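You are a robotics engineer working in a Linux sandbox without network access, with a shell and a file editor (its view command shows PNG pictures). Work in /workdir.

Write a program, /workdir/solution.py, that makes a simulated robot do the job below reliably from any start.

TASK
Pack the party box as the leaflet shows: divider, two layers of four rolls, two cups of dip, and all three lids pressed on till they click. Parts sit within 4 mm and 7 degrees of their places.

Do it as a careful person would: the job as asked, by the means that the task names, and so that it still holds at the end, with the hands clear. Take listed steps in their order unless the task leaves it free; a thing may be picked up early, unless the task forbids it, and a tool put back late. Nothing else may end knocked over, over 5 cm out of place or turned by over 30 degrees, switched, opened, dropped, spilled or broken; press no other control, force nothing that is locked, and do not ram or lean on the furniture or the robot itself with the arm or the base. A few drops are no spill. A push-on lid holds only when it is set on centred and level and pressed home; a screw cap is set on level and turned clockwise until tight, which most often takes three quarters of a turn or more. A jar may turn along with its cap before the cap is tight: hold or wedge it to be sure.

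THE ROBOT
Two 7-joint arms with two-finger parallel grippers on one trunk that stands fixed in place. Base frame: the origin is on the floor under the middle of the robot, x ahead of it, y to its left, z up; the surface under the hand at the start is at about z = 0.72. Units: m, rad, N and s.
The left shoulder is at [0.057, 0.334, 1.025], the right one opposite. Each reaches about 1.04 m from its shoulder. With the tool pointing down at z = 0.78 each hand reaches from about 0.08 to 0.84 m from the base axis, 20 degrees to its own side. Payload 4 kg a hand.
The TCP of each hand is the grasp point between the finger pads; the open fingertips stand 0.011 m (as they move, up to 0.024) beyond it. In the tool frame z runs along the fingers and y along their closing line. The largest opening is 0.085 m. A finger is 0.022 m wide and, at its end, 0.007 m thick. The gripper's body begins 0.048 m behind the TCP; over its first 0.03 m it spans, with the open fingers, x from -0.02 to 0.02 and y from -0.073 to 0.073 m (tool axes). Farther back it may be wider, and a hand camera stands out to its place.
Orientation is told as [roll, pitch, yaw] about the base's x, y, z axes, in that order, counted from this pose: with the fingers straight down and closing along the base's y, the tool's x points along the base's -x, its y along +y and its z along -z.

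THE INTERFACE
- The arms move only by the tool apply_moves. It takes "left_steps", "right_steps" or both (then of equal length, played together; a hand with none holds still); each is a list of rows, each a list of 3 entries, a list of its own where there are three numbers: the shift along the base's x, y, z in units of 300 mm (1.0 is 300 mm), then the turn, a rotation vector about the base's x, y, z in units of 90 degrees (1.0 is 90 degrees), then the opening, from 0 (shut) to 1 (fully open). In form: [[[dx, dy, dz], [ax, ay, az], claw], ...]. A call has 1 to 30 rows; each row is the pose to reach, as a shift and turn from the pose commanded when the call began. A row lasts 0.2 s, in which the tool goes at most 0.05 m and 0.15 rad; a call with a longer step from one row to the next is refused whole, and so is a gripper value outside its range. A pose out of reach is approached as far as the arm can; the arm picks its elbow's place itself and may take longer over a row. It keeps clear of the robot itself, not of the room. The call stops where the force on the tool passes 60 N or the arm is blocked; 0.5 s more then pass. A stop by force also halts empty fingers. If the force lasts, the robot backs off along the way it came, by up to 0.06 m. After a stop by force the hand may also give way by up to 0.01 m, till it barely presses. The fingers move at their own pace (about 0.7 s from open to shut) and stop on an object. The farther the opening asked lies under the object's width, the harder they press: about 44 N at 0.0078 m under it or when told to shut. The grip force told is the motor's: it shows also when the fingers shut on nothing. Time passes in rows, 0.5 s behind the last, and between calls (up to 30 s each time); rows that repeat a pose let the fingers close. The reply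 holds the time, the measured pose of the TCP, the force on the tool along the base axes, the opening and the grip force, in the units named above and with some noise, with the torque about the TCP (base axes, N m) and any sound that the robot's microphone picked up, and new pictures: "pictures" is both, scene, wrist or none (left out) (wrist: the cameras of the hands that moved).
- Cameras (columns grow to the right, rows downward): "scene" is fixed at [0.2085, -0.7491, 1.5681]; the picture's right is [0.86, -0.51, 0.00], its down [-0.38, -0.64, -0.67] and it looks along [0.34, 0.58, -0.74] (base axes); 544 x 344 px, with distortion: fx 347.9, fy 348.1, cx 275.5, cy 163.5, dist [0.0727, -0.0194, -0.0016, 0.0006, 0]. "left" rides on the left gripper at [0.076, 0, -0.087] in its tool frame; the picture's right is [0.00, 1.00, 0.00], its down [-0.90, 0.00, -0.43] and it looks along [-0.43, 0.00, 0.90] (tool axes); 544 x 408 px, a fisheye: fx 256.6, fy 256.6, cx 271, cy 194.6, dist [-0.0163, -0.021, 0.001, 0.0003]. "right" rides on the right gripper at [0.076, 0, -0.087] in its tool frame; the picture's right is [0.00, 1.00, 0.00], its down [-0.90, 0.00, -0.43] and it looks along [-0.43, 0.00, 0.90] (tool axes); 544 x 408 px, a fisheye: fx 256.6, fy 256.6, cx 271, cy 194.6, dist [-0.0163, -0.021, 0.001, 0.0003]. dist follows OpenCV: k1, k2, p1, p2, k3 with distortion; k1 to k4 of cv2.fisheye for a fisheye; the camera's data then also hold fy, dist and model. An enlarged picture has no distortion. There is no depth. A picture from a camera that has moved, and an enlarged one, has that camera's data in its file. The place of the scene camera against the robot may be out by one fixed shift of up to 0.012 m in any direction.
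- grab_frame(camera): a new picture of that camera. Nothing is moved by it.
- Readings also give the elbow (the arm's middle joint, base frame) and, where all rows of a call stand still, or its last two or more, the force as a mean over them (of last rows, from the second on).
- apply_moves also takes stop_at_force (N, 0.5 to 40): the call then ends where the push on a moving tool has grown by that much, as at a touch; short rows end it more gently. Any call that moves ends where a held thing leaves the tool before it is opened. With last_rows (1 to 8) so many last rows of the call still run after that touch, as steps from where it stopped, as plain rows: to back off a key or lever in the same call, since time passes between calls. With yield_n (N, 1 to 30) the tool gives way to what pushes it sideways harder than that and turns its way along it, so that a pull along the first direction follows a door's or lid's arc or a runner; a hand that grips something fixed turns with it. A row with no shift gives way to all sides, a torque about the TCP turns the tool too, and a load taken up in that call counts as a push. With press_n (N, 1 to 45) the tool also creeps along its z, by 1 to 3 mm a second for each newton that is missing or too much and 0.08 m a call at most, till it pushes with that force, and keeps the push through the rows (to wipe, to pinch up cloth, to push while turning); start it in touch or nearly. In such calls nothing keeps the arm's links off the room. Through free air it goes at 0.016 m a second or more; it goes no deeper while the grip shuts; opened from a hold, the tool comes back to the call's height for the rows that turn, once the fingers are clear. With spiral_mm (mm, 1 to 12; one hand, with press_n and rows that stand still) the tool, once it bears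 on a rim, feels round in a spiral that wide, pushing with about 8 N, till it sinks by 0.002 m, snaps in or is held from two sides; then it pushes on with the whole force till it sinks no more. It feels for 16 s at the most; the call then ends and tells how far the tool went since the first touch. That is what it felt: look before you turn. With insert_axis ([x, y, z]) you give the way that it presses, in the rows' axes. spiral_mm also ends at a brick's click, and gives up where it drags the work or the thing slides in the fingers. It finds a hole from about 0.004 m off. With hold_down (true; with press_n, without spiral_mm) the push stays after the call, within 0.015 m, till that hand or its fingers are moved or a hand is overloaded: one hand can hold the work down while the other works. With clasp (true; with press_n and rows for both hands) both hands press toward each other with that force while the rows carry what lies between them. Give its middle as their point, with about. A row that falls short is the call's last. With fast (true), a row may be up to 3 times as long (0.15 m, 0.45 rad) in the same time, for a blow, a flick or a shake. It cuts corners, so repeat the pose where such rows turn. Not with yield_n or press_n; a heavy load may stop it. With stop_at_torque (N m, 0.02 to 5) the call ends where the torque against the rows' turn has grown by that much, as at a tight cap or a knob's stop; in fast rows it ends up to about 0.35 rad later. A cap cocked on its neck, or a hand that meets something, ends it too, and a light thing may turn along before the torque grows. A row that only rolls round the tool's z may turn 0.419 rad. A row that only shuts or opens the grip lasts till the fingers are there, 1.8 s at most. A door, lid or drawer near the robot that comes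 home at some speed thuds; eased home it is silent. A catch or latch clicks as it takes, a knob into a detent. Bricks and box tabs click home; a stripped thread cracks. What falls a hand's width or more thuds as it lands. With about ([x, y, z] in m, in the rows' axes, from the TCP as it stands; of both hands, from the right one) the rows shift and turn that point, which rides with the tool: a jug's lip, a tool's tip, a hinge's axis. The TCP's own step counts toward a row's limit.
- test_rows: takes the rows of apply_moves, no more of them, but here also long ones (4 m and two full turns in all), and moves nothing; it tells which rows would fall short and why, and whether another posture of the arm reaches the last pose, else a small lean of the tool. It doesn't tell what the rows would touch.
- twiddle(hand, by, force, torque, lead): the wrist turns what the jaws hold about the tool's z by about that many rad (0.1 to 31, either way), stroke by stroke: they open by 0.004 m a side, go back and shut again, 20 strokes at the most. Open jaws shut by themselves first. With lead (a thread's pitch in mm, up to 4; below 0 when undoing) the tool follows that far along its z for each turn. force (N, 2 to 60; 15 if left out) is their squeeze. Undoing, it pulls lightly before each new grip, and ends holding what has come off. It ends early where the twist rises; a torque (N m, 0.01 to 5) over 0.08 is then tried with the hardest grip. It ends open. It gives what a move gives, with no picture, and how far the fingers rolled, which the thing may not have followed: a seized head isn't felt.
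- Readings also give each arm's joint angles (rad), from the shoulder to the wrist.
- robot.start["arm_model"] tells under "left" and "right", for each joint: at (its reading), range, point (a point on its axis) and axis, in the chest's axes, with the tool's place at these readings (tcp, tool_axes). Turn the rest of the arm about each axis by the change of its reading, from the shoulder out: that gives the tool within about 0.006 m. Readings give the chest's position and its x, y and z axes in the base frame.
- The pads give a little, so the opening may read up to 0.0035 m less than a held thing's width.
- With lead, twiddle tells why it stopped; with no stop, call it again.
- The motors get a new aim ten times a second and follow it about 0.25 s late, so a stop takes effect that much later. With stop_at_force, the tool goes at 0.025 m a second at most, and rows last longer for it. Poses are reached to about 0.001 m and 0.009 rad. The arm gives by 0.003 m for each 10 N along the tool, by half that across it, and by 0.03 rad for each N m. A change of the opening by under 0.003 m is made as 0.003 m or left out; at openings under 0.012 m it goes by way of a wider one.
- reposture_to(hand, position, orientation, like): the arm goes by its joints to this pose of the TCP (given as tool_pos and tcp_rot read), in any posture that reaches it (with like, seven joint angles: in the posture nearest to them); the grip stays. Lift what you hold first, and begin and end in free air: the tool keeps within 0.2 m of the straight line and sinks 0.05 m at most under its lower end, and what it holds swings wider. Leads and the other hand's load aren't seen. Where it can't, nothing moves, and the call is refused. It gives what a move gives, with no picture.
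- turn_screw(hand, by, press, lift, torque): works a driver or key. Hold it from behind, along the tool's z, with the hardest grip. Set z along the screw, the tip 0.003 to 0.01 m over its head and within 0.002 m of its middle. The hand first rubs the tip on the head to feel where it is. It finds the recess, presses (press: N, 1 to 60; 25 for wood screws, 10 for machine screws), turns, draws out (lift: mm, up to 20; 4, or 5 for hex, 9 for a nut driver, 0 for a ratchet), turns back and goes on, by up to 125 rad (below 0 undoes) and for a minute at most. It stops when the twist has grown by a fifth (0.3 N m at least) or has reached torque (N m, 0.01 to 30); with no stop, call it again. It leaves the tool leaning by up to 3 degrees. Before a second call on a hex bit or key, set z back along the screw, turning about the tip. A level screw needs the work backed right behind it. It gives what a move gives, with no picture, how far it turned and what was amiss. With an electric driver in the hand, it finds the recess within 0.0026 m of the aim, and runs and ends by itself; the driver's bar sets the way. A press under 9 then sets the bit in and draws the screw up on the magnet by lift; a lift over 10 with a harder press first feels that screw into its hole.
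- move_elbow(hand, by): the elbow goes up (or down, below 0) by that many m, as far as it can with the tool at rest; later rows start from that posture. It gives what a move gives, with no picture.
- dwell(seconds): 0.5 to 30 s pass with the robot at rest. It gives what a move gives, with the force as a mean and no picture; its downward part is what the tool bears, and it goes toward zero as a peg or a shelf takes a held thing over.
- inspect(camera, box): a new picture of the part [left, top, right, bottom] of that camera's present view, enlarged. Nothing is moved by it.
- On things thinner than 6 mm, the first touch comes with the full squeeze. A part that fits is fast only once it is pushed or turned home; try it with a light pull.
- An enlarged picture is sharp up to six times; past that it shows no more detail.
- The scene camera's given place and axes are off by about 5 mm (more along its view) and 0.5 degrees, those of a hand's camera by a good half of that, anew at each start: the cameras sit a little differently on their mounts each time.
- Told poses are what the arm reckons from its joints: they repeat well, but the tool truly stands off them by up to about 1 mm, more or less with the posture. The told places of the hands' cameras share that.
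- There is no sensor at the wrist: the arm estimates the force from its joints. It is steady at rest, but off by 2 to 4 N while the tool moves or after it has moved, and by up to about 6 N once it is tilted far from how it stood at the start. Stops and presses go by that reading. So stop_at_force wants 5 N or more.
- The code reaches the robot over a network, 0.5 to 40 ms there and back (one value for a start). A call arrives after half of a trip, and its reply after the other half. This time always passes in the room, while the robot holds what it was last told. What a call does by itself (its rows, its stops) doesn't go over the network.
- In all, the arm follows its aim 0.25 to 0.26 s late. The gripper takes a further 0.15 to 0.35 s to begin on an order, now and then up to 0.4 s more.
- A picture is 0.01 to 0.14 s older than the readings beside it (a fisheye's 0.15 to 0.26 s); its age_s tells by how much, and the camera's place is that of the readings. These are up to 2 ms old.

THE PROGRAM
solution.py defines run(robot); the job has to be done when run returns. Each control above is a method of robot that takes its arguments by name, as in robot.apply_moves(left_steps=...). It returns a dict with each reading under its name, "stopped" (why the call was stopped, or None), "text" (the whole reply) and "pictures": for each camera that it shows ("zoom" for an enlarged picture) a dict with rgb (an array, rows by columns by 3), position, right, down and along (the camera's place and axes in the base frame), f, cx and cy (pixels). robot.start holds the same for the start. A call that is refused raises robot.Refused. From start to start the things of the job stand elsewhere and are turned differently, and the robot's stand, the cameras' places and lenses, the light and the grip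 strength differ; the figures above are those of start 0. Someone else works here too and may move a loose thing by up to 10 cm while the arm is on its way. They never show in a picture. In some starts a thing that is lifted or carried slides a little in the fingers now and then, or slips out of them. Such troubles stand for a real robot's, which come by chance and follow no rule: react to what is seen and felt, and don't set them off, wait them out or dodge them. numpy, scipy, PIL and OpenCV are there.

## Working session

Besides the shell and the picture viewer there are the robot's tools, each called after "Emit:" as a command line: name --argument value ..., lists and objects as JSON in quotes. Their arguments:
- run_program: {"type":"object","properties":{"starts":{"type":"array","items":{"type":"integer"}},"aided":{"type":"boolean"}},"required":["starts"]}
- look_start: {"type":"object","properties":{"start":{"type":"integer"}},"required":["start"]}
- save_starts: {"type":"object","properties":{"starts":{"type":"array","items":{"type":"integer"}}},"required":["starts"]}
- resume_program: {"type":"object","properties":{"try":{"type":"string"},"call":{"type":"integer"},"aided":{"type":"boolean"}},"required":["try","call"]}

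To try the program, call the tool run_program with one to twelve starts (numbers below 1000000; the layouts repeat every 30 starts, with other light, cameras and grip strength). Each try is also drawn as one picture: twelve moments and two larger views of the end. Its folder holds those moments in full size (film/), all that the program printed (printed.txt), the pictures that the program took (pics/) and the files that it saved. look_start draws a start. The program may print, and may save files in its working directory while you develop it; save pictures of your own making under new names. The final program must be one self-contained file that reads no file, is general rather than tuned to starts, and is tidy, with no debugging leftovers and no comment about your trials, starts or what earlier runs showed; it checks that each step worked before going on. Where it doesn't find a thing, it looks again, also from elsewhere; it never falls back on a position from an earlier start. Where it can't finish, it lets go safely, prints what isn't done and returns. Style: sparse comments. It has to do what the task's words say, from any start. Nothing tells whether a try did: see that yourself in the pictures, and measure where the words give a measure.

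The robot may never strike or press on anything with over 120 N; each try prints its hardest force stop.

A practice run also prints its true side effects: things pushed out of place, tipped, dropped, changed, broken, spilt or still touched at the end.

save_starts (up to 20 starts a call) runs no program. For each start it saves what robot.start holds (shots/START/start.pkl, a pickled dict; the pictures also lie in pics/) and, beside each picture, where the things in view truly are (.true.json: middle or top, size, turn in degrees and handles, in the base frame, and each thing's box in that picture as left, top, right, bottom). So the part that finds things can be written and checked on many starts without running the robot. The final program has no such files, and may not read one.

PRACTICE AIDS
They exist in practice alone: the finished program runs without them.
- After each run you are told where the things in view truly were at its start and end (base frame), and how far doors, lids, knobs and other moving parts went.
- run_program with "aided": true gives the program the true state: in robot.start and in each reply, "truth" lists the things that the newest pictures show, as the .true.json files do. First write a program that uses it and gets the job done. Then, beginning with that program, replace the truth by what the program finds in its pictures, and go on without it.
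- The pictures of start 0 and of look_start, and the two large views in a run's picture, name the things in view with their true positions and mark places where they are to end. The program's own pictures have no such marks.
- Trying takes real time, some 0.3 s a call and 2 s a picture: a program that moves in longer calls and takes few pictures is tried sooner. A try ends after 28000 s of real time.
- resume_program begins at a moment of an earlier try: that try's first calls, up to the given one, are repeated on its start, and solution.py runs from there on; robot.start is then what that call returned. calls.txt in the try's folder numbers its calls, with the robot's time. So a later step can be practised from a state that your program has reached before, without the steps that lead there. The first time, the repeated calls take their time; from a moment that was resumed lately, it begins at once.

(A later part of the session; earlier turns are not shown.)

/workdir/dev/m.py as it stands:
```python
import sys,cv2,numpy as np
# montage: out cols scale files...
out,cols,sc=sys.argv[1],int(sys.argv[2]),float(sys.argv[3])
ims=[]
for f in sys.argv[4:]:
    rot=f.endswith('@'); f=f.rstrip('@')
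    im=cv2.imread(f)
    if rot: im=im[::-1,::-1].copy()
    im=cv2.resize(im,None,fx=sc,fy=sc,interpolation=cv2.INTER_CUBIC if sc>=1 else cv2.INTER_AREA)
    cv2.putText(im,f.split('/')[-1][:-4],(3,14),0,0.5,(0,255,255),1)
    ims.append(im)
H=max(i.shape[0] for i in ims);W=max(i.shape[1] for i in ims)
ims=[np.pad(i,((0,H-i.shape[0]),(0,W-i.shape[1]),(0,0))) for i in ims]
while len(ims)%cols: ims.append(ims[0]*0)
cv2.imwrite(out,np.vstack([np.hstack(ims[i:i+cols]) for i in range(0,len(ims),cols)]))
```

Emit:
run_program --starts '[0,2,3,5,6,7]' --aided true

```text
start 0: the program ran to its end; ended at 1560 s after 1230 calls; force stops 0; side effects: none; picture: runs/044_start0/film.png
truly, at the start (base frame, m): party box middle [0.577, -0.145, 0.751], turned -84.0 degrees; divider middle [0.505, -0.537, 0.751], turned -90.0 degrees; fluted liner middle [0.668, -0.345, 0.737], turned -90.0 degrees; fried party roll middle [0.667, 0.275, 0.734], turned 0.0 degrees; fried party roll middle [0.667, 0.22, 0.734], turned 0.0 degrees; fried party roll middle [0.667, 0.165, 0.734], turned 0.0 degrees; fried party roll middle [0.667, 0.11, 0.734], turned 0.0 degrees; fluted liner middle [0.668, -0.495, 0.737], turned -90.0 degrees; fried party roll middle [0.56, 0.275, 0.734], turned 0.0 degrees; fried party roll middle [0.56, 0.22, 0.734], turned 0.0 degrees; fried party roll middle [0.56, 0.165, 0.734], turned 0.0 degrees; fried party roll middle [0.56, 0.11, 0.734], turned 0.0 degrees; dip cup middle [0.468, 0.269, 0.742], turned -90.0 degrees; dip cup middle [0.468, 0.196, 0.742], turned -90.0 degrees; cup lid middle [0.468, 0.123, 0.728], turned -90.0 degrees; cup lid middle [0.468, 0.05, 0.728], turned -90.0 degrees
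truly, at the end (base frame, m): party box middle [0.577, -0.145, 0.751], turned -84.0 degrees; divider middle [0.505, -0.537, 0.751], turned -90.0 degrees; fluted liner middle [0.668, -0.345, 0.737], turned -90.0 degrees; fried party roll middle [0.667, 0.275, 0.734], turned 0.0 degrees; fried party roll middle [0.668, 0.219, 0.734], turned 0.0 degrees; fried party roll middle [0.669, 0.164, 0.734], turned 0.0 degrees; fried party roll middle [0.667, 0.11, 0.734], turned 0.0 degrees; fluted liner middle [0.668, -0.495, 0.737], turned -90.0 degrees; fried party roll middle [0.56, 0.274, 0.734], turned 0.0 degrees; fried party roll middle [0.562, 0.219, 0.734], turned 0.0 degrees; fried party roll middle [0.558, 0.164, 0.734], turned 0.0 degrees; fried party roll middle [0.557, 0.108, 0.734], turned 0.0 degrees; dip cup middle [0.468, 0.269, 0.742], turned -90.0 degrees; dip cup middle [0.468, 0.196, 0.742], turned -90.0 degrees; cup lid middle [0.468, 0.123, 0.728], turned -90.0 degrees; cup lid middle [0.468, 0.05, 0.728], turned -90.0 degrees

start 2: the program ran to its end; ended at 1507 s after 1179 calls; force stops 0; side effects: none; picture: runs/044_start2/film.png
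truly, at the start (base frame, m): party box middle [0.435, -0.13, 0.751], turned -90.0 degrees; divider middle [0.355, -0.537, 0.751], turned -90.0 degrees; fluted liner middle [0.518, -0.345, 0.737], turned -90.0 degrees; fried party roll middle [0.519, 0.276, 0.734], turned -1.0 degrees; fried party roll middle [0.518, 0.221, 0.734], turned -1.0 degrees; fried party roll middle [0.517, 0.166, 0.734], turned -1.0 degrees; fried party roll middle [0.515, 0.111, 0.734], turned -1.0 degrees; fluted liner middle [0.518, -0.495, 0.737], turned -90.0 degrees; fried party roll middle [0.412, 0.279, 0.734], turned -1.0 degrees; fried party roll middle [0.411, 0.224, 0.734], turned -1.0 degrees; fried party roll middle [0.41, 0.169, 0.734], turned -1.0 degrees; fried party roll middle [0.408, 0.114, 0.734], turned -1.0 degrees; dip cup middle [0.32, 0.275, 0.742], turned -91.0 degrees; dip cup middle [0.318, 0.202, 0.742], turned -91.0 degrees; cup lid middle [0.317, 0.129, 0.728], turned -91.0 degrees; cup lid middle [0.315, 0.056, 0.728], turned -91.0 degrees
truly, at the end (base frame, m): party box middle [0.435, -0.13, 0.751], turned -90.0 degrees; divider middle [0.355, -0.537, 0.751], turned -90.0 degrees; fluted liner middle [0.518, -0.345, 0.737], turned -90.0 degrees; fried party roll middle [0.519, 0.274, 0.734], turned -1.0 degrees; fried party roll middle [0.519, 0.221, 0.734], turned -1.0 degrees; fried party roll middle [0.517, 0.166, 0.734], turned -1.0 degrees; fried party roll middle [0.515, 0.111, 0.734], turned -1.0 degrees; fluted liner middle [0.518, -0.495, 0.737], turned -90.0 degrees; fried party roll middle [0.412, 0.279, 0.734], turned -1.0 degrees; fried party roll middle [0.409, 0.224, 0.734], turned -1.0 degrees; fried party roll middle [0.409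, 0.169, 0.734], turned -1.0 degrees; fried party roll middle [0.408, 0.115, 0.734], turned -1.0 degrees; dip cup middle [0.32, 0.275, 0.742], turned -91.0 degrees; dip cup middle [0.318, 0.202, 0.742], turned -91.0 degrees; cup lid middle [0.317, 0.129, 0.728], turned -91.0 degrees; cup lid middle [0.315, 0.056, 0.728], turned -91.0 degrees

start 3: the program ran to its end; ended at 1246 s after 970 calls; force stops 0; side effects: none; picture: runs/044_start3/film.png
truly, at the start (base frame, m): party box middle [0.385, -0.13, 0.751], turned -90.0 degrees; divider middle [0.307, -0.529, 0.751], turned -88.0 degrees; fluted liner middle [0.464, -0.332, 0.737], turned -88.0 degrees; fried party roll middle [0.458, 0.274, 0.734], turned 1.0 degrees; fried party roll middle [0.459, 0.219, 0.734], turned 1.0 degrees; fried party roll middle [0.46, 0.164, 0.734], turned 1.0 degrees; fried party roll middle [0.461, 0.109, 0.734], turned 1.0 degrees; fluted liner middle [0.469, -0.482, 0.737], turned -88.0 degrees; fried party roll middle [0.351, 0.273, 0.734], turned 1.0 degrees; fried party roll middle [0.352, 0.218, 0.734], turned 1.0 degrees; fried party roll middle [0.353, 0.163, 0.734], turned 1.0 degrees; fried party roll middle [0.354, 0.108, 0.734], turned 1.0 degrees; dip cup middle [0.259, 0.266, 0.742], turned -89.0 degrees; dip cup middle [0.26, 0.193, 0.742], turned -89.0 degrees; cup lid middle [0.261, 0.12, 0.728], turned -89.0 degrees; cup lid middle [0.262, 0.047, 0.728], turned -89.0 degrees
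truly, at the end (base frame, m): party box middle [0.385, -0.13, 0.751], turned -90.0 degrees; divider middle [0.307, -0.529, 0.751], turned -88.0 degrees; fluted liner middle [0.464, -0.332, 0.737], turned -88.0 degrees; fried party roll middle [0.457, 0.274, 0.734], turned 1.0 degrees; fried party roll middle [0.46, 0.219, 0.734], turned 1.0 degrees; fried party roll middle [0.46, 0.164, 0.734], turned 1.0 degrees; fried party roll middle [0.461, 0.109, 0.734], turned 1.0 degrees; fluted liner middle [0.469, -0.482, 0.737], turned -88.0 degrees; fried party roll middle [0.352, 0.273, 0.734], turned 1.0 degrees; fried party roll middle [0.351, 0.218, 0.734], turned 1.0 degrees; fried party roll middle [0.354, 0.163, 0.734], turned 1.0 degrees; fried party roll middle [0.353, 0.108, 0.734], turned 1.0 degrees; dip cup middle [0.259, 0.266, 0.742], turned -89.0 degrees; dip cup middle [0.26, 0.193, 0.742], turned -89.0 degrees; cup lid middle [0.261, 0.12, 0.728], turned -89.0 degrees; cup lid middle [0.262, 0.047, 0.728], turned -89.0 degrees

start 5: the program ran to its end; ended at 1557 s after 1222 calls; force stops 0; side effects: none; picture: runs/044_start5/film.png
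truly, at the start (base frame, m): party box middle [0.425, -0.233, 0.751], turned -85.0 degrees; divider middle [0.355, -0.637, 0.751], turned -90.0 degrees; fluted liner middle [0.518, -0.445, 0.737], turned -90.0 degrees; fried party roll middle [0.52, 0.179, 0.734], turned 2.0 degrees; fried party roll middle [0.522, 0.124, 0.734], turned 2.0 degrees; fried party roll middle [0.524, 0.069, 0.734], turned 2.0 degrees; fried party roll middle [0.526, 0.014, 0.734], turned 2.0 degrees; fluted liner middle [0.518, -0.595, 0.737], turned -90.0 degrees; fried party roll middle [0.413, 0.175, 0.734], turned 2.0 degrees; fried party roll middle [0.415, 0.12, 0.734], turned 2.0 degrees; fried party roll middle [0.417, 0.065, 0.734], turned 2.0 degrees; fried party roll middle [0.419, 0.01, 0.734], turned 2.0 degrees; dip cup middle [0.321, 0.166, 0.742], turned -88.0 degrees; dip cup middle [0.324, 0.093, 0.742], turned -88.0 degrees; cup lid middle [0.327, 0.02, 0.728], turned -88.0 degrees; cup lid middle [0.329, -0.053, 0.728], turned -88.0 degrees
truly, at the end (base frame, m): party box middle [0.425, -0.233, 0.751], turned -85.0 degrees; divider middle [0.355, -0.637, 0.751], turned -90.0 degrees; fluted liner middle [0.518, -0.445, 0.737], turned -90.0 degrees; fried party roll middle [0.521, 0.179, 0.734], turned 2.0 degrees; fried party roll middle [0.523, 0.123, 0.734], turned 2.0 degrees; fried party roll middle [0.524, 0.069, 0.734], turned 2.0 degrees; fried party roll middle [0.526, 0.014, 0.734], turned 2.0 degrees; fluted liner middle [0.518, -0.595, 0.737], turned -90.0 degrees; fried party roll middle [0.414, 0.175, 0.734], turned 2.0 degrees; fried party roll middle [0.413, 0.12, 0.734], turned 2.0 degrees; fried party roll middle [0.416, 0.064, 0.734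], turned 2.0 degrees; fried party roll middle [0.419, 0.01, 0.734], turned 2.0 degrees; dip cup middle [0.321, 0.166, 0.742], turned -88.0 degrees; dip cup middle [0.324, 0.093, 0.742], turned -88.0 degrees; cup lid middle [0.327, 0.02, 0.728], turned -88.0 degrees; cup lid middle [0.329, -0.053, 0.728], turned -88.0 degrees

start 6: the program ran to its end; ended at 1524 s after 1210 calls; force stops 0; side effects: none; picture: runs/044_start6/film.png
truly, at the start (base frame, m): party box middle [0.483, -0.234, 0.751], turned -91.0 degrees; divider middle [0.41, -0.644, 0.751], turned -86.0 degrees; fluted liner middle [0.56, -0.441, 0.737], turned -86.0 degrees; fried party roll middle [0.559, 0.177, 0.734], turned 1.0 degrees; fried party roll middle [0.561, 0.122, 0.734], turned 1.0 degrees; fried party roll middle [0.562, 0.067, 0.734], turned 1.0 degrees; fried party roll middle [0.564, 0.012, 0.734], turned 1.0 degrees; fluted liner middle [0.57, -0.591, 0.737], turned -86.0 degrees; fried party roll middle [0.452, 0.174, 0.734], turned 1.0 degrees; fried party roll middle [0.454, 0.119, 0.734], turned 1.0 degrees; fried party roll middle [0.455, 0.064, 0.734], turned 1.0 degrees; fried party roll middle [0.457, 0.009, 0.734], turned 1.0 degrees; dip cup middle [0.361, 0.166, 0.742], turned -89.0 degrees; dip cup middle [0.363, 0.093, 0.742], turned -89.0 degrees; cup lid middle [0.364, 0.02, 0.728], turned -89.0 degrees; cup lid middle [0.366, -0.053, 0.728], turned -89.0 degrees
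truly, at the end (base frame, m): party box middle [0.483, -0.234, 0.751], turned -91.0 degrees; divider middle [0.41, -0.644, 0.751], turned -86.0 degrees; fluted liner middle [0.56, -0.441, 0.737], turned -86.0 degrees; fried party roll middle [0.558, 0.176, 0.734], turned 1.0 degrees; fried party roll middle [0.56, 0.122, 0.734], turned 1.0 degrees; fried party roll middle [0.562, 0.066, 0.734], turned 1.0 degrees; fried party roll middle [0.564, 0.012, 0.734], turned 1.0 degrees; fluted liner middle [0.57, -0.591, 0.737], turned -86.0 degrees; fried party roll middle [0.451, 0.174, 0.734], turned 1.0 degrees; fried party roll middle [0.452, 0.119, 0.734], turned 1.0 degrees; fried party roll middle [0.454, 0.06, 0.734], turned 1.0 degrees; fried party roll middle [0.457, 0.009, 0.734], turned 1.0 degrees; dip cup middle [0.361, 0.166, 0.742], turned -89.0 degrees; dip cup middle [0.363, 0.093, 0.742], turned -89.0 degrees; cup lid middle [0.364, 0.02, 0.728], turned -89.0 degrees; cup lid middle [0.366, -0.053, 0.728], turned -89.0 degrees

start 7: the program ran to its end; ended at 1166 s after 883 calls; force stops 0; side effects: none; picture: runs/044_start7/film.png
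truly, at the start (base frame, m): party box middle [0.517, -0.081, 0.751], turned -86.0 degrees; divider middle [0.455, -0.487, 0.751], turned -90.0 degrees; fluted liner middle [0.618, -0.295, 0.737], turned -90.0 degrees; fried party roll middle [0.621, 0.332, 0.734], turned 1.0 degrees; fried party roll middle [0.622, 0.277, 0.734], turned 1.0 degrees; fried party roll middle [0.623, 0.222, 0.734], turned 1.0 degrees; fried party roll middle [0.625, 0.167, 0.734], turned 1.0 degrees; fluted liner middle [0.618, -0.445, 0.737], turned -90.0 degrees; fried party roll middle [0.514, 0.33, 0.734], turned 1.0 degrees; fried party roll middle [0.515, 0.275, 0.734], turned 1.0 degrees; fried party roll middle [0.516, 0.22, 0.734], turned 1.0 degrees; fried party roll middle [0.518, 0.165, 0.734], turned 1.0 degrees; dip cup middle [0.422, 0.322, 0.742], turned -89.0 degrees; dip cup middle [0.424, 0.249, 0.742], turned -89.0 degrees; cup lid middle [0.425, 0.176, 0.728], turned -89.0 degrees; cup lid middle [0.427, 0.103, 0.728], turned -89.0 degrees
truly, at the end (base frame, m): party box middle [0.517, -0.081, 0.751], turned -86.0 degrees; divider middle [0.455, -0.487, 0.751], turned -90.0 degrees; fluted liner middle [0.618, -0.295, 0.737], turned -90.0 degrees; fried party roll middle [0.621, 0.332, 0.734], turned 1.0 degrees; fried party roll middle [0.62, 0.277, 0.734], turned 1.0 degrees; fried party roll middle [0.623, 0.222, 0.734], turned 1.0 degrees; fried party roll middle [0.625, 0.167, 0.734], turned 1.0 degrees; fluted liner middle [0.618, -0.445, 0.737], turned -90.0 degrees; fried party roll middle [0.512, 0.33, 0.734], turned 1.0 degrees; fried party roll middle [0.515, 0.275, 0.734], turned 1.0 degrees; fried party roll middle [0.516, 0.22, 0.734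], turned 1.0 degrees; fried party roll middle [0.516, 0.165, 0.734], turned 1.0 degrees; dip cup middle [0.422, 0.322, 0.742], turned -89.0 degrees; dip cup middle [0.424, 0.249, 0.742], turned -89.0 degrees; cup lid middle [0.425, 0.176, 0.728], turned -89.0 degrees; cup lid middle [0.427, 0.103, 0.728], turned -89.0 degrees
```

```bash
cd /workdir; for d in runs/044_*; do echo "## $d"; cut -c5- $d/log.txt | python -c "
import sys,re
out=[]
for l in sys.stdin:
    m=re.match(r'T (\S+) \[(.*)\] (\S+) (\S+) (\S+) (\S+)',l)
    if m: s=m[2].split(', '); out.append(f'{m[1]}x{len(s)}:{s[-1]}/{m[3]}:{m[5]},{m[6]}')
    else: out.append('<'+l.strip()[:90]+'>')
print(' '.join(out))"; done
```

```text
## runs/044_start0
<left 8 [0.6135 0.1925 0.734 ]> 19.9x5:19.5/0.4:-2.1,-3.3 20.0x9:19.5/0.78:-0.6,-1.7 19.9x7:19.5/0.64:-0.4,-0.4 20.0x9:20.0/0.9:-0.5,-0.7 19.9x7:19.5/0.96:-0.9,-1.2 20.0x9:19.5/0.46:-0.4,-0.2 19.9x7:19.5/0.7:-2.2,-3.4 20.0x9:19.5/0.84:-2.1,-4.1 19.9x6:19.5/0.56:-2.3,-4.2 20.0x9:20.0/0.86:-0.9,-1.2 19.9x7:19.5/0.86:0.2,-0.9 20.0x9:20.0/0.72:0.4,0.0 19.9x7:19.5/0.64:-0.4,-1.3 20.0x8:19.5/0.76:0.1,0.1 19.9x7:19.5/0.72:-0.9,-1.2 20.0x9:19.5/0.46:-1.3,-1.1 19.9x6:19.5/0.7:-0.7,-0.8 20.0x8:19.5/0.9:-0.1,-1.0 19.9x6:19.5/0.88:-2.7,-1.9 20.0x9:19.5/0.58:-0.5,-0.9 19.9x7:19.5/0.76:-1.0,-2.0 20.0x9:20.0/0.5:-0.5,-1.3 19.9x7:19.5/0.66:-0.5,-0.6 20.0x8:19.5/0.54:-1.7,-2.6 19.9x8:19.5/0.68:-2.9,-2.9 20.0x9:19.5/0.56:-0.1,-2.2 19.9x7:19.5/0.68:-0.9,-1.1 20.0x9:19.5/0.7:-2.3,-3.6 19.9x7:19.5/0.94:0.3,-1.8 20.0x7:19.5/0.38:-0.9,-1.1 19.9x7:19.5/0.88:0.3,-1.6 20.0x9:19.5/0.66:-1.5,-3.0 19.9x7:19.5/0.74:0.1,-0.1 20.0x9:19.5/0.62:-0.3,-0.5 19.9x6:19.5/0.74:-0.6,-0.4 20.0x9:19.5/0.68:-0.7,-0.8
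## runs/044_start2
<left 8 [0.46375 0.195   0.734  ]> 19.9x5:19.6/0.6:-2.0,-2.2 20.0x8:20.0/0.58:-0.2,-0.4 19.9x7:19.6/0.62:-0.9,-1.2 20.0x9:20.0/0.82:-3.7,-4.5 19.9x5:19.6/0.6:-1.5,-2.7 20.0x8:19.6/0.44:-2.5,-2.8 19.9x7:19.6/0.82:-0.7,-1.9 20.0x9:20.0/0.82:-2.8,-4.0 19.9x6:19.6/1.0:-1.8,-1.7 20.0x9:20.0/0.8:-2.7,-4.0 19.9x6:19.6/0.64:-0.8,-1.1 20.0x9:20.0/0.58:-1.0,-0.2 19.9x7:19.6/0.64:-1.7,-3.0 20.0x8:20.0/0.7:-2.2,-2.1 19.9x7:19.6/0.78:-1.0,-1.2 20.0x8:20.0/0.76:-3.1,-2.5 19.9x7:19.6/0.76:-1.8,-2.0 20.0x8:20.0/0.66:-3.0,-3.0 19.9x7:19.6/0.56:-1.0,-1.2 20.0x7:20.0/0.5:-2.7,-4.7 19.9x6:19.6/0.88:-1.5,-2.5 20.0x8:20.0/0.68:-3.2,-3.5 19.9x6:19.6/0.92:-2.4,-3.8 20.0x9:20.0/0.72:-3.2,-4.5 19.9x6:19.6/0.68:0.4,-0.7 20.0x9:20.0/0.8:-3.0,-3.2 19.9x7:19.6/0.6:-1.8,-2.0 20.0x8:19.6/0.72:-2.1,-3.3 19.9x8:19.6/0.74:-3.1,-3.3 20.0x8:19.6/0.76:-2.5,-3.7 19.9x7:19.6/0.94:-2.6,-4.9 20.0x8:20.0/0.7:-3.3,-4.3 19.9x7:19.6/0.86:0.3,-1.0 20.0x7:19.6/0.66:-1.7,-1.0 19.9x5:19.6/0.86:-0.6,-0.9 20.0x7:19.6/0.58:-0.5,-0.8
## runs/044_start3
<left 8 [0.406 0.191 0.734]> 19.9x5:20.1/0.74:-0.1,-1.2 20.0x4:20.1/0.86:-2.5,-2.7 19.9x4:20.1/0.92:0.0,-0.2 20.0x4:20.1/0.68:-2.2,-2.2 19.9x4:20.1/1.08:-0.4,-0.5 20.0x5:20.1/0.54:0.0,-1.2 19.9x3:20.1/0.76:-1.6,-3.7 20.0x4:20.1/0.98:-1.5,-1.7 19.9x4:20.1/0.62:-1.7,-1.8 20.0x5:20.1/0.9:-0.8,-0.7 19.9x4:20.1/0.96:-0.5,-0.6 20.0x5:20.1/0.82:-0.2,-0.4 19.9x4:20.1/0.76:0.0,-0.2 20.0x5:20.1/0.74:-0.1,-0.3 19.9x4:20.1/0.58:-1.0,-1.0 20.0x4:20.1/0.84:-1.6,-1.8 19.9x4:20.1/0.9:-0.3,-0.2 20.0x4:20.1/0.82:0.0,-0.3 19.9x4:20.1/0.62:-0.9,-0.2 20.0x5:20.1/0.9:-0.1,-0.5 19.9x4:20.1/1.0:-0.9,-1.0 20.0x4:20.1/0.78:-1.6,-1.8 19.9x4:20.1/0.7:-0.7,-1.9 20.0x5:20.1/0.5:-1.2,-1.4 19.9x3:20.1/0.82:-1.5,-1.8 20.0x4:20.1/0.54:-0.6,-1.9 19.9x3:20.1/0.76:-1.9,-2.0 20.0x5:20.1/0.66:-2.0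,-2.1 19.9x4:20.1/0.76:0.2,-0.9 20.0x4:20.1/0.86:0.1,-1.0 19.9x4:20.1/0.92:-0.8,-0.9 20.0x4:20.1/0.58:-2.7,-2.9 19.9x4:20.1/0.88:-0.7,-0.9 20.0x5:20.1/0.76:-2.1,-4.3 19.9x4:20.1/0.82:-1.1,-1.3 20.0x5:20.1/0.84:-2.1,-1.3
## runs/044_start5
<left 8 [0.4695 0.0945 0.734 ]> 19.9x6:19.5/0.96:-2.6,-4.0 20.0x8:19.5/0.56:-3.0,-3.2 19.9x7:19.5/0.7:-3.2,-3.1 20.0x9:19.5/0.72:-2.2,-3.0 19.9x7:19.5/0.84:-3.6,-3.5 20.0x8:19.8/0.8:-2.8,-2.7 19.9x7:19.8/0.6:-3.6,-4.9 20.0x8:19.8/0.54:-3.5,-4.3 19.9x7:19.5/0.8:-3.9,-4.8 20.0x9:19.8/0.62:-4.1,-4.9 19.9x7:19.5/0.58:-1.0,-1.3 20.0x9:19.8/0.58:-0.9,-1.3 19.9x7:19.5/0.68:-3.1,-4.4 20.0x9:19.5/0.6:-3.3,-4.6 19.9x7:19.5/1.0:-2.6,-4.9 20.0x9:19.5/0.88:-2.6,-2.5 19.9x7:19.5/0.84:-1.2,-1.4 20.0x9:19.5/0.68:-2.8,-3.1 19.9x7:19.5/0.9:-1.9,-3.1 20.0x9:19.8/0.56:-4.1,-5.3 19.9x7:19.5/0.64:-3.5,-11.5 20.0x10:19.5/0.6:-5.0,-5.2 19.9x7:19.5/0.56:-3.6,-4.8 20.0x8:19.5/0.68:-2.8,-3.1 19.9x7:19.5/0.8:-2.8,-4.1 20.0x9:19.8/0.88:-3.1,-4.4 19.9x7:19.5/0.72:-2.1,-3.4 20.0x8:19.8/0.68:-4.0,-4.8 19.9x6:19.5/0.74:-1.6,-1.9 20.0x8:19.8/0.72:-3.1,-3.4 19.9x7:19.5/0.76:-3.0,-12.1 20.0x10:19.5/0.6:-1.7,-3.0 19.9x6:19.5/0.64:-3.1,-3.9 20.0x9:19.8/0.68:-2.8,-2.5 19.9x6:19.5/0.58:-2.6,-2.9 20.0x9:19.8/0.56:-1.8,-2.1
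## runs/044_start6
<left 8 [0.508 0.093 0.734]> 19.9x9:19.7/0.72:-2.7,-4.1 20.0x8:20.1/0.96:-3.9,-5.2 19.9x7:19.7/0.78:-2.7,-3.9 20.0x9:20.1/0.76:-3.6,-4.9 19.9x6:19.7/0.92:-2.7,-4.6 20.0x9:20.1/0.74:-1.4,-2.7 19.9x6:19.7/0.98:-3.1,-4.3 20.0x9:20.1/0.96:-2.7,-4.1 19.9x6:19.7/0.98:-1.6,-2.9 20.0x9:20.1/0.82:-2.5,-2.9 19.9x6:19.7/0.76:-2.3,-1.6 20.0x9:20.1/0.88:-1.7,-1.9 19.9x6:19.7/1.12:-2.2,-3.3 20.0x9:20.1/1.04:-3.9,-5.1 19.9x7:19.7/0.92:-1.9,-1.9 20.0x8:20.1/0.68:-3.8,-12.2 19.9x8:19.7/0.98:-1.9,-2.3 20.0x8:20.1/0.68:-3.0,-5.0 19.9x6:19.7/0.62:-1.7,-1.6 20.0x7:20.1/0.68:-0.9,-2.1 19.9x6:19.7/0.88:-1.2,-2.4 20.0x9:20.1/0.84:-2.4,-2.6 19.9x6:19.7/0.9:-0.8,-1.0 20.0x9:20.1/0.72:-3.6,-4.4 19.9x6:19.7/1.08:-2.6,-4.0 20.0x8:20.1/0.64:-2.1,-11.4 19.9x7:19.7/0.9:-2.6,-4.5 20.0x8:20.1/0.8:-3.1,-3.4 19.9x7:19.7/0.6:-1.4,-1.6 20.0x8:20.1/0.72:-2.8,-3.1 19.9x7:19.7/0.74:-1.2,-1.4 20.0x7:20.1/0.7:-1.8,-4.1 19.9x7:19.7/0.88:-0.8,-1.1 20.0x8:20.1/0.76:-0.7,-1.0 19.9x7:19.7/1.1:-1.0,-1.0 20.0x8:20.1/0.86:-2.8,-3.0
## runs/044_start7
<left 8 [0.56925 0.2485  0.734  ]> 19.9x4:19.9/0.98:-0.2,-0.4 20.0x3:19.9/0.88:0.0,0.0 19.9x3:19.9/0.98:-0.6,-0.7 20.0x3:19.9/0.72:-0.8,-1.0 19.9x3:19.9/0.9:-0.2,-0.4 20.0x3:19.9/0.8:-0.7,-0.9 19.9x3:19.9/0.94:-0.8,-1.9 20.0x3:19.9/0.94:-0.7,-0.9 19.9x3:19.9/0.98:-1.0,-0.9 20.0x3:19.9/0.82:0.4,0.4 19.9x3:19.9/0.64:-0.5,-0.7 20.0x3:19.9/0.92:-0.7,-1.9 19.9x3:19.9/0.52:-0.5,-0.8 20.0x3:19.9/0.98:-2.0,-2.2 19.9x3:19.9/0.68:-2.0,-3.1 20.0x3:19.9/0.8:-1.4,-2.8 19.9x3:19.9/0.7:-0.6,-1.1 20.0x3:19.9/0.84:-0.8,-0.9 19.9x3:19.9/0.64:-1.0,-0.3 20.0x3:19.9/0.7:-0.3,-1.2 19.9x3:19.9/0.78:0.3,-0.6 20.0x3:19.9/0.66:-1.1,-1.5 19.9x3:19.9/0.68:-1.0,-2.7 20.0x3:19.9/0.68:-0.7,-0.9 19.9x3:19.9/0.68:-1.1,-0.3 20.0x3:19.9/0.82:0.4,-0.9 19.9x3:19.9/0.8:-0.4,-1.4 20.0x3:19.9/0.92:-0.6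,-0.8 19.9x3:19.9/0.96:-2.0,-1.9 20.0x3:19.9/0.76:0.8,-0.4 19.9x3:19.9/0.58:0.1,-0.2 20.0x3:19.9/0.92:-2.1,-3.1 19.9x3:19.9/0.88:-0.5,-0.4 20.0x3:19.9/0.88:-1.0,-1.3 19.9x3:19.9/0.72:0.0,0.1 20.0x3:19.9/0.76:-0.9,-1.3
```

```bash
cd /workdir; grep -H -E "SLIP|left the tool|not in hand|thud" runs/0[0-4]*/log.txt | sed 's/runs\///; s/\/log.txt//' | cut -c1-150 | head -70; echo; grep -H "held" runs/03[679]*/log.txt | sed 's/runs\///; s/\/log.txt//' | cut -c1-130 | head -50
```

```text
029_start0:041 SLIP roll [0.5595 0.1661 0.7542] None
029_start0:051 SLIP roll [0.6659 0.167  0.7536] None
029_start0:059 SLIP liner [ 0.6675 -0.4962  0.8358] stopped in row 4 (right hand): the held thing left the tool; the commanded pose is now the measure
029_start0:072 SLIP roll [0.559  0.276  0.7545] None
036_start0:032 SLIP roll [0.5605 0.1622 0.7835] False
036_start0:034 SLIP roll [0.5607 0.1627 0.7846] False
036_start0:038 SLIP roll [0.5511 0.2735 0.7812] False
036_start0:040 SLIP roll [0.5595 0.2761 0.7841] False
036_start0:050 SLIP roll [0.56   0.1625 0.7842] False
036_start0:053 SLIP roll [0.5568 0.2184 0.7834] False
036_start0:056 SLIP roll [0.559  0.2757 0.7844] False
036_start22:037 SLIP roll [0.5531 0.0077 0.7831] False
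036_start22:039 SLIP roll [0.5538 0.0075 0.7829] False
036_start22:042 SLIP roll [0.552  0.0624 0.7834] False
036_start22:044 SLIP roll [0.5513 0.0613 0.7835] False
036_start22:046 SLIP roll [0.5524 0.0625 0.7828] False
036_start22:048 SLIP roll [0.552  0.0619 0.7829] False
036_start22:050 SLIP roll [0.5517 0.0629 0.7831] False
036_start3:024 STOP stopped in row 4 (right hand): the held thing left the tool; the commanded pose is now the measured one
036_start3:024 SLIP liner [ 0.4624 -0.3329  0.8365] True
036_start3:031 SLIP roll [0.3524 0.1079 0.7836] False
036_start3:046 SLIP roll [0.4563 0.2741 0.7838] False
036_start3:048 SLIP roll [0.4561 0.2737 0.7835] False
036_start3:050 SLIP roll [0.4563 0.2733 0.7833] False
036_start3:053 SLIP roll [0.3495 0.2722 0.7844] False
036_start3:056 SLIP roll [0.3505 0.1071 0.783 ] False
036_start3:058 SLIP roll [0.3511 0.1068 0.7835] False
036_start3:060 SLIP roll [0.3512 0.1069 0.784 ] False
036_start7:029 SLIP roll [0.5158 0.1638 0.7831] False
036_start7:031 SLIP roll [0.5156 0.1647 0.7836] False
036_start7:033 SLIP roll [0.5159 0.165  0.7841] False
036_start7:035 SLIP roll [0.5153 0.1642 0.7839] False
036_start7:037 SLIP roll [0.5161 0.1644 0.7829] False
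036_start7:039 SLIP roll [0.5155 0.1644 0.7834] False
036_start7:041 SLIP roll [0.5162 0.1649 0.7834] False
037_start22:024 SLIP liner [ 0.6671 -0.4453  0.7992] False
037_start3:083 SLIP cup [0.2642 0.2634 0.7824] False
037_start3:085 SLIP cup [0.2644 0.2629 0.7825] False
037_start3:087 SLIP cup [0.2642 0.2628 0.7825] False
037_start3:089 SLIP cup [0.2647 0.2634 0.7825] False
037_start3:091 SLIP cup [0.2649 0.2637 0.7827] False
037_start3:093 SLIP cup [0.264  0.2631 0.7827] False
037_start3:095 SLIP cup [0.2642 0.2634 0.783 ] False
039_start2:049 SLIP liner [ 0.5179 -0.344   0.8006] False
039_start3:073 HEARD thud
039_start3:074 not in hand [338.1 -130.6 865.3 a179.9 l0.4,0.5 s0.00]
039_start3:074 SLIP roll [ 0.3387 -0.131   0.8856] True
039_start4:023 SLIP divider [ 0.5278 -0.2163  0.8279] False
039_start5:055 SLIP liner [ 0.5175 -0.4456  0.8004] False
039_start5:085 STOP stopped in row 4 (right hand): the held thing left the tool; the commanded pose is now the measured one
039_start5:085 SLIP cup [ 0.4615 -0.3001  0.8491] True
039_start7:057 not in hand [470.6 -84.6 864.2 a-175.9 l-0.2,-0.0 s0.00]
039_start7:057 SLIP roll [ 0.4708 -0.0851  0.8843] True
040_start2:051 not in hand [412.4 116.2 812.9 a178.4 l-0.0,-8.0 s0.31]
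040_start2:051 SLIP roll [0.4043 0.115  0.8323] True 267.1
040_start2:079 SLIP cup [0.3205 0.2758 0.7659] False 404.8
040_start2:096 HEARD thud
040_start2:097 not in hand [518.4 10.8 818.0 a179.0 s0.00]
040_start2:097 SLIP roll [0.5143 0.0112 0.8331] True 494.6
040_start2:124 SLIP cup [0.3204 0.2762 0.7654] False 622.6
040_start2:141 HEARD thud
040_start2:143 not in hand [523.0 130.5 816.7 a-166.8 s0.00]
040_start2:143 SLIP roll [0.5202 0.1302 0.8323] True 713.4
040_start2:146 SLIP cup [0.3205 0.2762 0.7661] False 728.6
040_start2:168 SLIP cup [0.3207 0.2771 0.7655] False 830.2
040_start5:049 not in hand [386.4 111.5 856.0 a-177.9 l-0.1,-0.0 s0.00]
040_start5:049 SLIP roll [0.3848 0.1113 0.8716] True 257.8
040_start5:122 not in hand [528.8 -86.7 816.2 a-176.7 l-0.1,0.1 s0.00]
040_start5:122 SLIP roll [ 0.5234 -0.0869  0.8323] True 612.3
040_start5:146 HEARD thud

036_start0:018 held divider [ 0.4  1.5 -0. ] [-0. -0. -0.] 0.91
036_start0:027 held liner [-0.4  0.7  1.5] [-0.  -0.3 -0.1] 0.9
036_start3:024 STOP stopped in row 4 (right hand): the held thing left the tool; the commanded pose is now the measured one
036_start7:025 held liner [-0.2  1.   1.3] [ 0.1 -0.4  0.1] 0.83
037_start0:025 held liner [-0.5  0.8  1.5] [-0.  -0.2 -0.2] 0.91
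037_start0:042 held roll [-1.5 -0.7  0. ] [0. 0. 0.] 1.0
037_start0:116 held cup lid [ 1.3  0.8 -0.3] [ 1.2  0.1 -0. ] 0.82
037_start22:128 held box lid [ 0.2 -0.8  1.8] [ 0. -0.  0.] 0.99
037_start22:133 held box lid [ 0.3  0.6 -8. ] [0. 0. 0.] 1.0
037_start22:136 held box lid [ 0.9 -0.2  2.5] [-0. -0.  0.] 0.88
037_start22:137 held box lid [ 0.3  1.  -1.8] [0.  0.  0.1] 1.0
037_start22:138 held box lid [ 0.6  1.6 -1.5] [-0.   0.  -0.3] 0.88
037_start22:139 held box lid [-0.8 -1.3 -3.9] [0.  0.  0.4] 0.91
037_start22:142 held box lid [ 0.5 -0.6  2.3] [ 0.   0.  -0.1] 0.88
037_start22:144 held box lid [ 0.2 -1.2 -3.7] [-0.   0.   0.5] 0.79
037_start22:145 held box lid [ 0.4  1.2 -2.2] [-0.  -0.  -0.2] 0.9
037_start3:025 held liner [-0.4  0.   0.8] [-0.4 -0.4  0.1] 0.72
039_start1:068 held roll [-1.7 -0.   0. ] [ 0.  -0.   0.3] 0.94
039_start2:035 held roll [-1.6  0.5 -0. ] [ 0.  -0.   0.1] 1.0
039_start2:078 held cup [ 1.3  0.4 -0.7] [0. 0. 0.] 0.87
039_start4:027 held liner [-0.5  0.5  1. ] [-0.1 -0.3  0.1] 0.72
039_start4:052 held liner [-0.7  0.5  1.4] [-0.1 -0.2  0.1] 0.76
039_start5:085 STOP stopped in row 4 (right hand): the held thing left the tool; the commanded pose is now the measured one
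039_start6:068 held roll [-8.4  1.4 -4. ] [0.  8.  0.3] 0.52
039_start6:072 held roll [-1.  -1.2  0. ] [0.  0.  0.1] 0.94
039_start7:045 held roll [-1.5  0.7  0. ] [-0. -0.  0.] 1.0
```

```bash
cd /workdir; for d in runs/040_*; do echo "## $d $(grep -c grip $d/log.txt)"; grep -E "held|SLIP|HEARD|not in|carry|lift" $d/log.txt | cut -c1-110 | head -24; done; tail -45 runs/040_start2/solution.py
```

```text
## runs/040_start2 36
024 held roll [-2.   0.2  0. ] [0.  0.  0.2] 1.0
025 held roll [-2.2 -0.1 -0. ] [-0.  0.  0.] 0.91
048 held roll [-1.7  0.3  0. ] [0.  0.  0.6] 1.0
049 held roll [-1.8  0.1  0. ] [0.  0.  0.1] 0.91
051 not in hand [412.4 116.2 812.9 a178.4 l-0.0,-8.0 s0.31]
051 SLIP roll [0.4043 0.115  0.8323] True 267.1
074 held roll [-1.9  0.1  0. ] [0.  0.  0.5] 1.0
075 held roll [-3.1  0.1  0. ] [0.  0.  0.3] 0.87
076 held roll [ 2.2 -0.1  0. ] [ 0.   0.  -0.1] 1.0
079 SLIP cup [0.3205 0.2758 0.7659] False 404.8
089 held liner [-0.5  0.7  1.3] [-0.1 -0.4  0.1] 0.87
092 held liner [ 0.1 -0.3 -4.7] [ 0.   0.2 -0. ] 0.84
095 held roll [-1.6  0.5  0. ] [0.  0.  0.2] 1.0
096 held roll [-3.   0.2  0. ] [0.  0.  0.1] 0.85
096 HEARD thud
097 not in hand [518.4 10.8 818.0 a179.0 s0.00]
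097 SLIP roll [0.5143 0.0112 0.8331] True 494.6
119 held roll [-1.8  0.7  0. ] [0.  0.  0.2] 1.0
120 held roll [-3.3 -0.4 -0. ] [0. 0. 0.] 0.87
121 held roll [2.9 0.4 0. ] [0. 0. 1.] 0.9
124 SLIP cup [0.3204 0.2762 0.7654] False 622.6
134 held liner [-0.9  0.6  1.2] [-0.1  0.1  0. ] 0.86
140 held roll [-1.6 -0.4  0. ] [0.  0.  0.1] 1.0
141 held roll [-2.  0.  0.] [0. 0. 0.] 0.93
## runs/040_start3 36
030 held cup [-0.2  1.4  0.4] [0. 0. 0.] 0.94
042 held liner [-0.6  1.   1.4] [-0.5  0.4 -0. ] 0.88
049 held roll [-2.4  0.2  0. ] [ 0.  -0.   0.1] 0.91
072 held roll [-1.5 -0.2  0. ] [0.  0.  0.1] 1.0
073 held roll [-1.6  0.1  0. ] [0.  0.  0.2] 0.91
097 held roll [-1.9 -0.  -0. ] [-0.  -0.   0.2] 0.91
120 held roll [-1.5 -0.4  0. ] [0.  0.  0.2] 1.0
121 held roll [-2.7  0.   0. ] [0. 0. 0.] 0.87
122 held roll [2.1 0.1 0. ] [ 0.   0.  -0.2] 1.0
144 held roll [-1.6  0.4  0. ] [ 0.   0.  -0.1] 1.0
145 held roll [-2.3 -0.2  0. ] [0.  0.  0.1] 0.91
168 held roll [-1.7 -0.2  0. ] [0.  0.  0.2] 1.0
204 held cup lid [ 0.5  1.7 -0.6] [ 0.2 -0.6  0. ] 0.96
225 held cup [ 0.2 -0.3 -3.8] [0. 0. 0.] 0.9
## runs/040_start5 36
024 held roll [-2.1  0.2  0. ] [0.  0.  0.5] 1.0
025 held roll [-2.4 -0.   0. ] [0.  0.  0.1] 0.89
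026 held roll [1.9 0.5 0. ] [ 0.   0.  -0.2] 1.0
048 held roll [-1.5 -0.5 -0. ] [-0.   0.   0.2] 1.0
049 not in hand [386.4 111.5 856.0 a-177.9 l-0.1,-0.0 s0.00]
049 SLIP roll [0.3848 0.1113 0.8716] True 257.8
096 held roll [-2.  -0.2  0. ] [ 0.   0.  -0.9] 0.92
114 held liner [-1.   0.3  1.2] [ 0.1  0.1 -0.1] 0.94
120 held roll [-1.8 -0.1  0. ] [ 0.   0.  -0.5] 0.96
121 held roll [-3.5  0.5  0. ] [0.  0.  0.7] 0.83
122 not in hand [528.8 -86.7 816.2 a-176.7 l-0.1,0.1 s0.00]
122 SLIP roll [ 0.5234 -0.0869  0.8323] True 612.3
138 held liner [-0.8  0.5  1.4] [ 0.2 -0.3 -0.1] 0.93
145 held roll [-2.3  0.5  0. ] [0.  0.  0.2] 1.0
146 held roll [-2.7  0.   0. ] [0.  0.  0.4] 0.89
146 HEARD thud
147 not in hand [528.3 -30.3 816.2 a-177.2 s0.00]
147 SLIP roll [ 0.5236 -0.0302  0.832 ] True 726.7
162 SLIP liner [ 0.5174 -0.4453  0.7994] False 794.5
185 held liner [-1.7  0.2  0.7] [ 0.  -0.4 -0.1] 0.94
191 held roll [-1.6  0.3  0. ] [ 0.   0.  -0.1] 1.0
192 held roll [-3.4 -0.3 -0. ] [0.  0.  0.2] 0.83
193 held roll [2.8 0.2 0. ] [-0.  -0.  -0.4] 1.0
215 held roll [-1.8  0.4  0. ] [ 0.   0.  -0.1] 1.0
## runs/040_start6 34
024 held roll [-2.2  0.3  0. ] [ 0.  0. -0.] 1.0
025 held roll [-3.2  0.   0. ] [0.  0.  0.2] 0.89
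026 held roll [2.7 0.2 0. ] [ 0.   0.  -0.4] 1.0
042 held liner [-1.3  0.5  0.8] [ 0.  -0.1  0. ] 0.8
048 held roll [-2.2 -0.4  0. ] [0.  0.  0.2] 1.0
049 held roll [-2.9 -0.2  0. ] [0.  0.  0.4] 0.93
050 not in hand [458.1 -90.1 816.4 a-178.2 s0.00]
050 SLIP roll [ 0.4529 -0.0903  0.8318] True 255.7
065 SLIP liner [ 0.5692 -0.5895  0.7996] False 322.7
070 held roll [-2.   0.1  0. ] [ 0.  0. -0.] 0.93
093 held roll [-2.4  0.5  0. ] [ 0.  0. -0.] 1.0
094 held roll [-3.1 -0.   0. ] [0.  0.  0.2] 0.91
095 held roll [2.6 0.  0. ] [ 0.   0.  -0.2] 1.0
110 SLIP liner [ 0.5597 -0.4402  0.7993] False 522.5
115 held roll [-2.2  0.1  0. ] [0.  0.  0.3] 0.94
138 held roll [-1.7 -0.3  0. ] [ 0.   0.  -0.2] 1.0
139 not in hand [419.1 112.4 856.4 a-178.8 s0.00]
139 SLIP roll [0.4171 0.1124 0.8726] True 651.6
161 held roll [-2.   0.4  0. ] [ 0.   0.  -0.1] 1.0
185 held roll [-2.1 -0.1  0. ] [0. 0. 0.] 0.91
186 held roll [-1.6  0.2 -0. ] [0.  0.  0.7] 0.91
197 held cup lid [ 0.3  1.1 -1.2] [ 0.1 -1.  -0. ] 0.9
209 held roll [-2.3  0.5  0. ] [0.  0.  0.1] 0.96
210 held roll [-3.6 -0.1  0. ] [0.  0.  0.7] 0.85
    if a[0] == 'CHECK' and _last[0]: _chk[0] = a[2] * MM; truth(_last[0], a[1])
def truth(t, name):
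    b = [x for x in t if x['name'] == 'party box']
    if not b: return print(file=_log)
    box = Pose(level(b[0]['centre'], RIM), (b[0]['yaw'] + 180) * DEG); out = []
    for x in t:
        c = box.local(np.array(x['centre']))
        if (name in x['name']) and (name != 'roll' or apart(c, _chk[0]) < 0.016) and abs(c[0]) < 0.11 and abs(c[1]) < 0.07: out.append(f"({c[0]*1e3:.0f} {c[1]*1e3:.0f} {c[2]*1e3:.0f} a{wrap(x['yaw']*DEG-box.yaw, np.pi/2)/DEG:.0f} t{x['tilt']})")
    print('true', *out, file=_log, flush=True)
def keep(view, arm, tag):
    _n[0] += 1; name = f'{_n[0]:03d}{tag}_{sys._getframe(2).f_code.co_name if sys._getframe(2).f_code.co_name != "look" else sys._getframe(3).f_code.co_name}'
    pic = dict(view.picture); ok, png = cv2.imencode('.png', pic.pop('rgb')[:, :, ::-1]); open(name + '.png', 'wb').write(png.tobytes())
    pickle.dump(dict(picture=pic, pos=arm.pos, rot=arm.rot.as_quat(), width=arm.width, mount=arm.mount.copy(), truth=_last[0],
                     load=arm.load and (arm.load.__name__, arm.carried().at, arm.carried().rot.as_quat())), open(name + '.pkl', 'wb'))
def _view(self):
    o = self.robot.grab_frame(camera=self.side); v = View(o['pictures'][self.side], self); _last[0] = o.get('truth'); keep(v, self, self.side[0]); return v
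Arm.view = _view
_zoom = Arm.zoom
def _z(self, wide, points):
    v = _zoom(self, wide, points); keep(v, self, self.side[0] + 'z'); return v
Arm.zoom = _z
SKIP = ()
def skip(name): return any(name.startswith(s) for s in SKIP)
Liner.depth, Roll.depth, Cup.depth, CupLid.depth = 19*MM, 8.8*MM, 16*MM, 7.8*MM
def run(robot):
    P = Packer(robot); P.prepare()
    for cycle in range(9):
        for shape in (Liner, Roll, Cup, CupLid):
            try:
                pose, view = P.fetch(shape, Pose(P.box.at, np.pi))
            except Trouble as t:
                log('LOST', shape.name); continue
            arm = P.arm
            log('==', shape.name, cycle, arm.reply['clock'])
            try:
                P.pick(shape, pose, view, Pose(pose.at, np.pi))
                p0, r0 = arm.pos, arm.rot
                for k, d in enumerate(((0,0,0), (-0.03,0.1,0.04), (0,-0.1,0), (0,0,0))):
                    arm.travel(p0 + d, r0, hold=3); P.regard(arm.view())
                P.put_back()
                P.sightings[shape].append(arm.source)
            except Slip:
                log('SLIP', shape.name, arm.pos, bool(arm.load), arm.reply['clock'])
                P.release(shape.openings[0]*MM); arm.look(arm.source.at, 0.25)
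                P.sightings[shape].insert(0, arm.source)
```

```bash
cd /workdir; grep -n -E "==|CHECK" runs/039_start7/log.txt | cut -c1-110 | head -30; ls runs/039_start7/*.png | sed -n 50,62p | xargs -n1 basename | tr '\n' ' '; ls runs/039_start3/*.png | sed -n 66,80p | xargs -n1 basename | tr '\n' ' '; cat dev/off.py
```

```text
1:000 == finding the box 0.0
10:013 == divider 44.3
19:022 CHECK divider [-35.1   0.4  -4. ] [0.  0.  0.1] 0.81 true (-34 -0 -31 a0 t0)
20:022 == liner 1 137.1
27:027 CHECK liner [ 34.5  -0.  -31.6] [-0.1 -0.2 -0.3] 0.88 true (35 -0 -45 a-1 t0)
28:027 == roll 1 of layer 1 170.8
33:032 CHECK roll [-13.3   0.1 -46. ] [0.  0.  0.2] 1.0 true (-13 0 -46 a-1 t0)
34:032 == roll 2 of layer 1 197.7
39:037 CHECK roll [ 19.8   0.2 -46. ] [0.  0.  0.5] 1.0 true (20 0 -46 a-0 t0)
40:037 == roll 3 of layer 1 232.8
45:042 CHECK roll [ 51.   0. -46.] [ 0.   0.  -0.1] 1.0 true (51 -0 -46 a-0 t0)
46:042 == roll 4 of layer 1 261.6
52:047 CHECK roll [ 84.1   1.1 -46. ] [ 0.   0.  -0.2] 1.0 true (83 -0 -46 a-1 t65)
53:047 == liner 2 286.9
61:054 CHECK liner [34.7 -0.  -5.3] [-0.1 -0.1  0.2] 0.92 true (34 -1 -19 a0 t0) (35 -1 -45 a-1 t0)
62:054 == roll 1 of layer 2 335.8
70:058 CHECK roll [-11.5  -0.  -20. ] [0. 0. 0.] 0.0 true (-14 -1 -46 a-1 t0)
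050r_examine.png 051r_pick.png 052r_examine.png 053r_approach.png 054r_examine.png 055l_examine.png 056l_pick.png 057l_examine.png 058l_examine.png film.png 066r_examine.png 067r_examine.png 068r_pick.png 069r_examine.png 070r_approach.png 071r_examine.png 072l_examine.png 073l_pick.png 074l_examine.png 075l_examine.png film.png import pickle,glob,types,os,sys,time
src=''.join(open(f).read() for f in sorted(glob.glob('/workdir/dev/src/[1-4]*.py')))
exec(compile(src,'src','exec'),globals())
np.set_printoptions(suppress=True, linewidth=200)
Pose.__repr__ = lambda p: f'[{p.at[0]*1e3:.2f} {p.at[1]*1e3:.2f} {p.at[2]*1e3:.2f} a{p.yaw/DEG:.2f}' + (f' l{p.lean[0]/DEG:.1f},{p.lean[1]/DEG:.1f}' if p.tilt else '') + f' s{p.score:.2f}]'
def log(*a): pass
def path(run,n): return glob.glob(f'/workdir/runs/{run:03d}_*/{n:03d}[lr]*.pkl')[0]
def load(f,n=None,mount=None):
    if n is not None: f=path(f,n)
    d=pickle.load(open(f,'rb'))
    if 'tcp' in d: d.update(pos=d['tcp'],rot=(Rot.from_quat(d['tool'])*DOWN.inv()).as_quat(),width=d['opening'],load=None)
    else: d['picture']['rgb']=cv2.imread(f[:-4]+'.png')[:,:,::-1]
    L=d['load']; held=L and Pose.of(L[1],Rot.from_quat(L[2]))
    a=types.SimpleNamespace(pos=d['pos'],rot=Rot.from_quat(d['rot']),width=d['width'],mount=d['mount'] if mount is None else mount,load=L and globals()[L[0]],carried=lambda:held)
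    v=View(d['picture'],a); v.truth=d['truth']; v.name=os.path.basename(f)[:-4]; v.held=held; v.used=a.mount; return v
def things(v, name): return [t for t in v.truth if name in t['name']]
def draw(v,shape,pose,sc=1,im=None):
    if im is None: im=cv2.resize(v.picture['rgb'][:,:,::-1],None,fx=sc,fy=sc,interpolation=cv2.INTER_CUBIC)
    e=shape.outline(pose.local(v.eye)); p=pose(e[:,:3]); ok=v.sees(p)
    for (a,b),k in zip((v.project(p)+0.5)*sc-0.5,ok):
        if abs(a)+abs(b)<1e4: cv2.circle(im,(int(a*8),int(b*8)),7,(0,255,0) if k else (255,0,255),-1,cv2.LINE_AA,3)
    return im
def sheet(ims,cols=3,out='/workdir/pics/m.png',sc=1):
    ims=[cv2.resize(i,None,fx=sc,fy=sc,interpolation=cv2.INTER_AREA) for i in ims]
    H=max(i.shape[0] for i in ims);W=max(i.shape[1] for i in ims)
    ims=[np.pad(i,((0,H-i.shape[0]),(0,W-i.shape[1]),(0,0))) for i in ims]
    while len(ims)%cols: ims.append(ims[0]*0)
    cv2.imwrite(out,np.vstack([np.hstack(ims[i:i+cols]) for i in range(0,len(ims),cols)]))
```

```bash
cd /workdir; python dev/m.py pics/m.png 2 1.3 runs/039_start7/058l_examine.png runs/039_start7/057l_examine.png runs/039_start3/075l_examine.png runs/039_start3/073l_pick.png; ls runs/039_start7/film; grep -n -E "" runs/039_start3/log.txt | tail -12 | cut -c1-150
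```

```text
00_0s.png
01_29s.png
02_49s.png
03_72s.png
04_93s.png
05_119s.png
06_144s.png
07_181s.png
08_214s.png
09_265s.png
10_310s.png
11_369s.png
75:068 near roll [350.4 272.7 734.0 a180.7 s1.00] [0.  0.2 0. ] pitch 0
76:068 grip 0.0204 0.3
77:071 CHECK roll [ 51.8   1.7 -20. ] [ 0.   0.  -0.3] 1.0 true (52 2 -20 a0 t36) (51 0 -46 a0 t0)
78:071 == roll 4 of layer 2 386.5
79:073   top 1.2
80:073 near roll [456.4 273.6 734.0 a180.9 s1.00] [-0.3 -0.2  0. ] pitch 0
81:073 grip 0.0204 0.5
82:073 HEARD thud
83:074 not in hand [338.1 -130.6 865.3 a179.9 l0.4,0.5 s0.00]
84:074 SLIP roll [ 0.3387 -0.131   0.8856] True
85:074   elbow left 11 [23. 16.  7.]
86:075 CHECK roll [ 81.5  -0.  -20. ] [0. 0. 0.] 0.0 true (83 0 -46 a0 t72)
```

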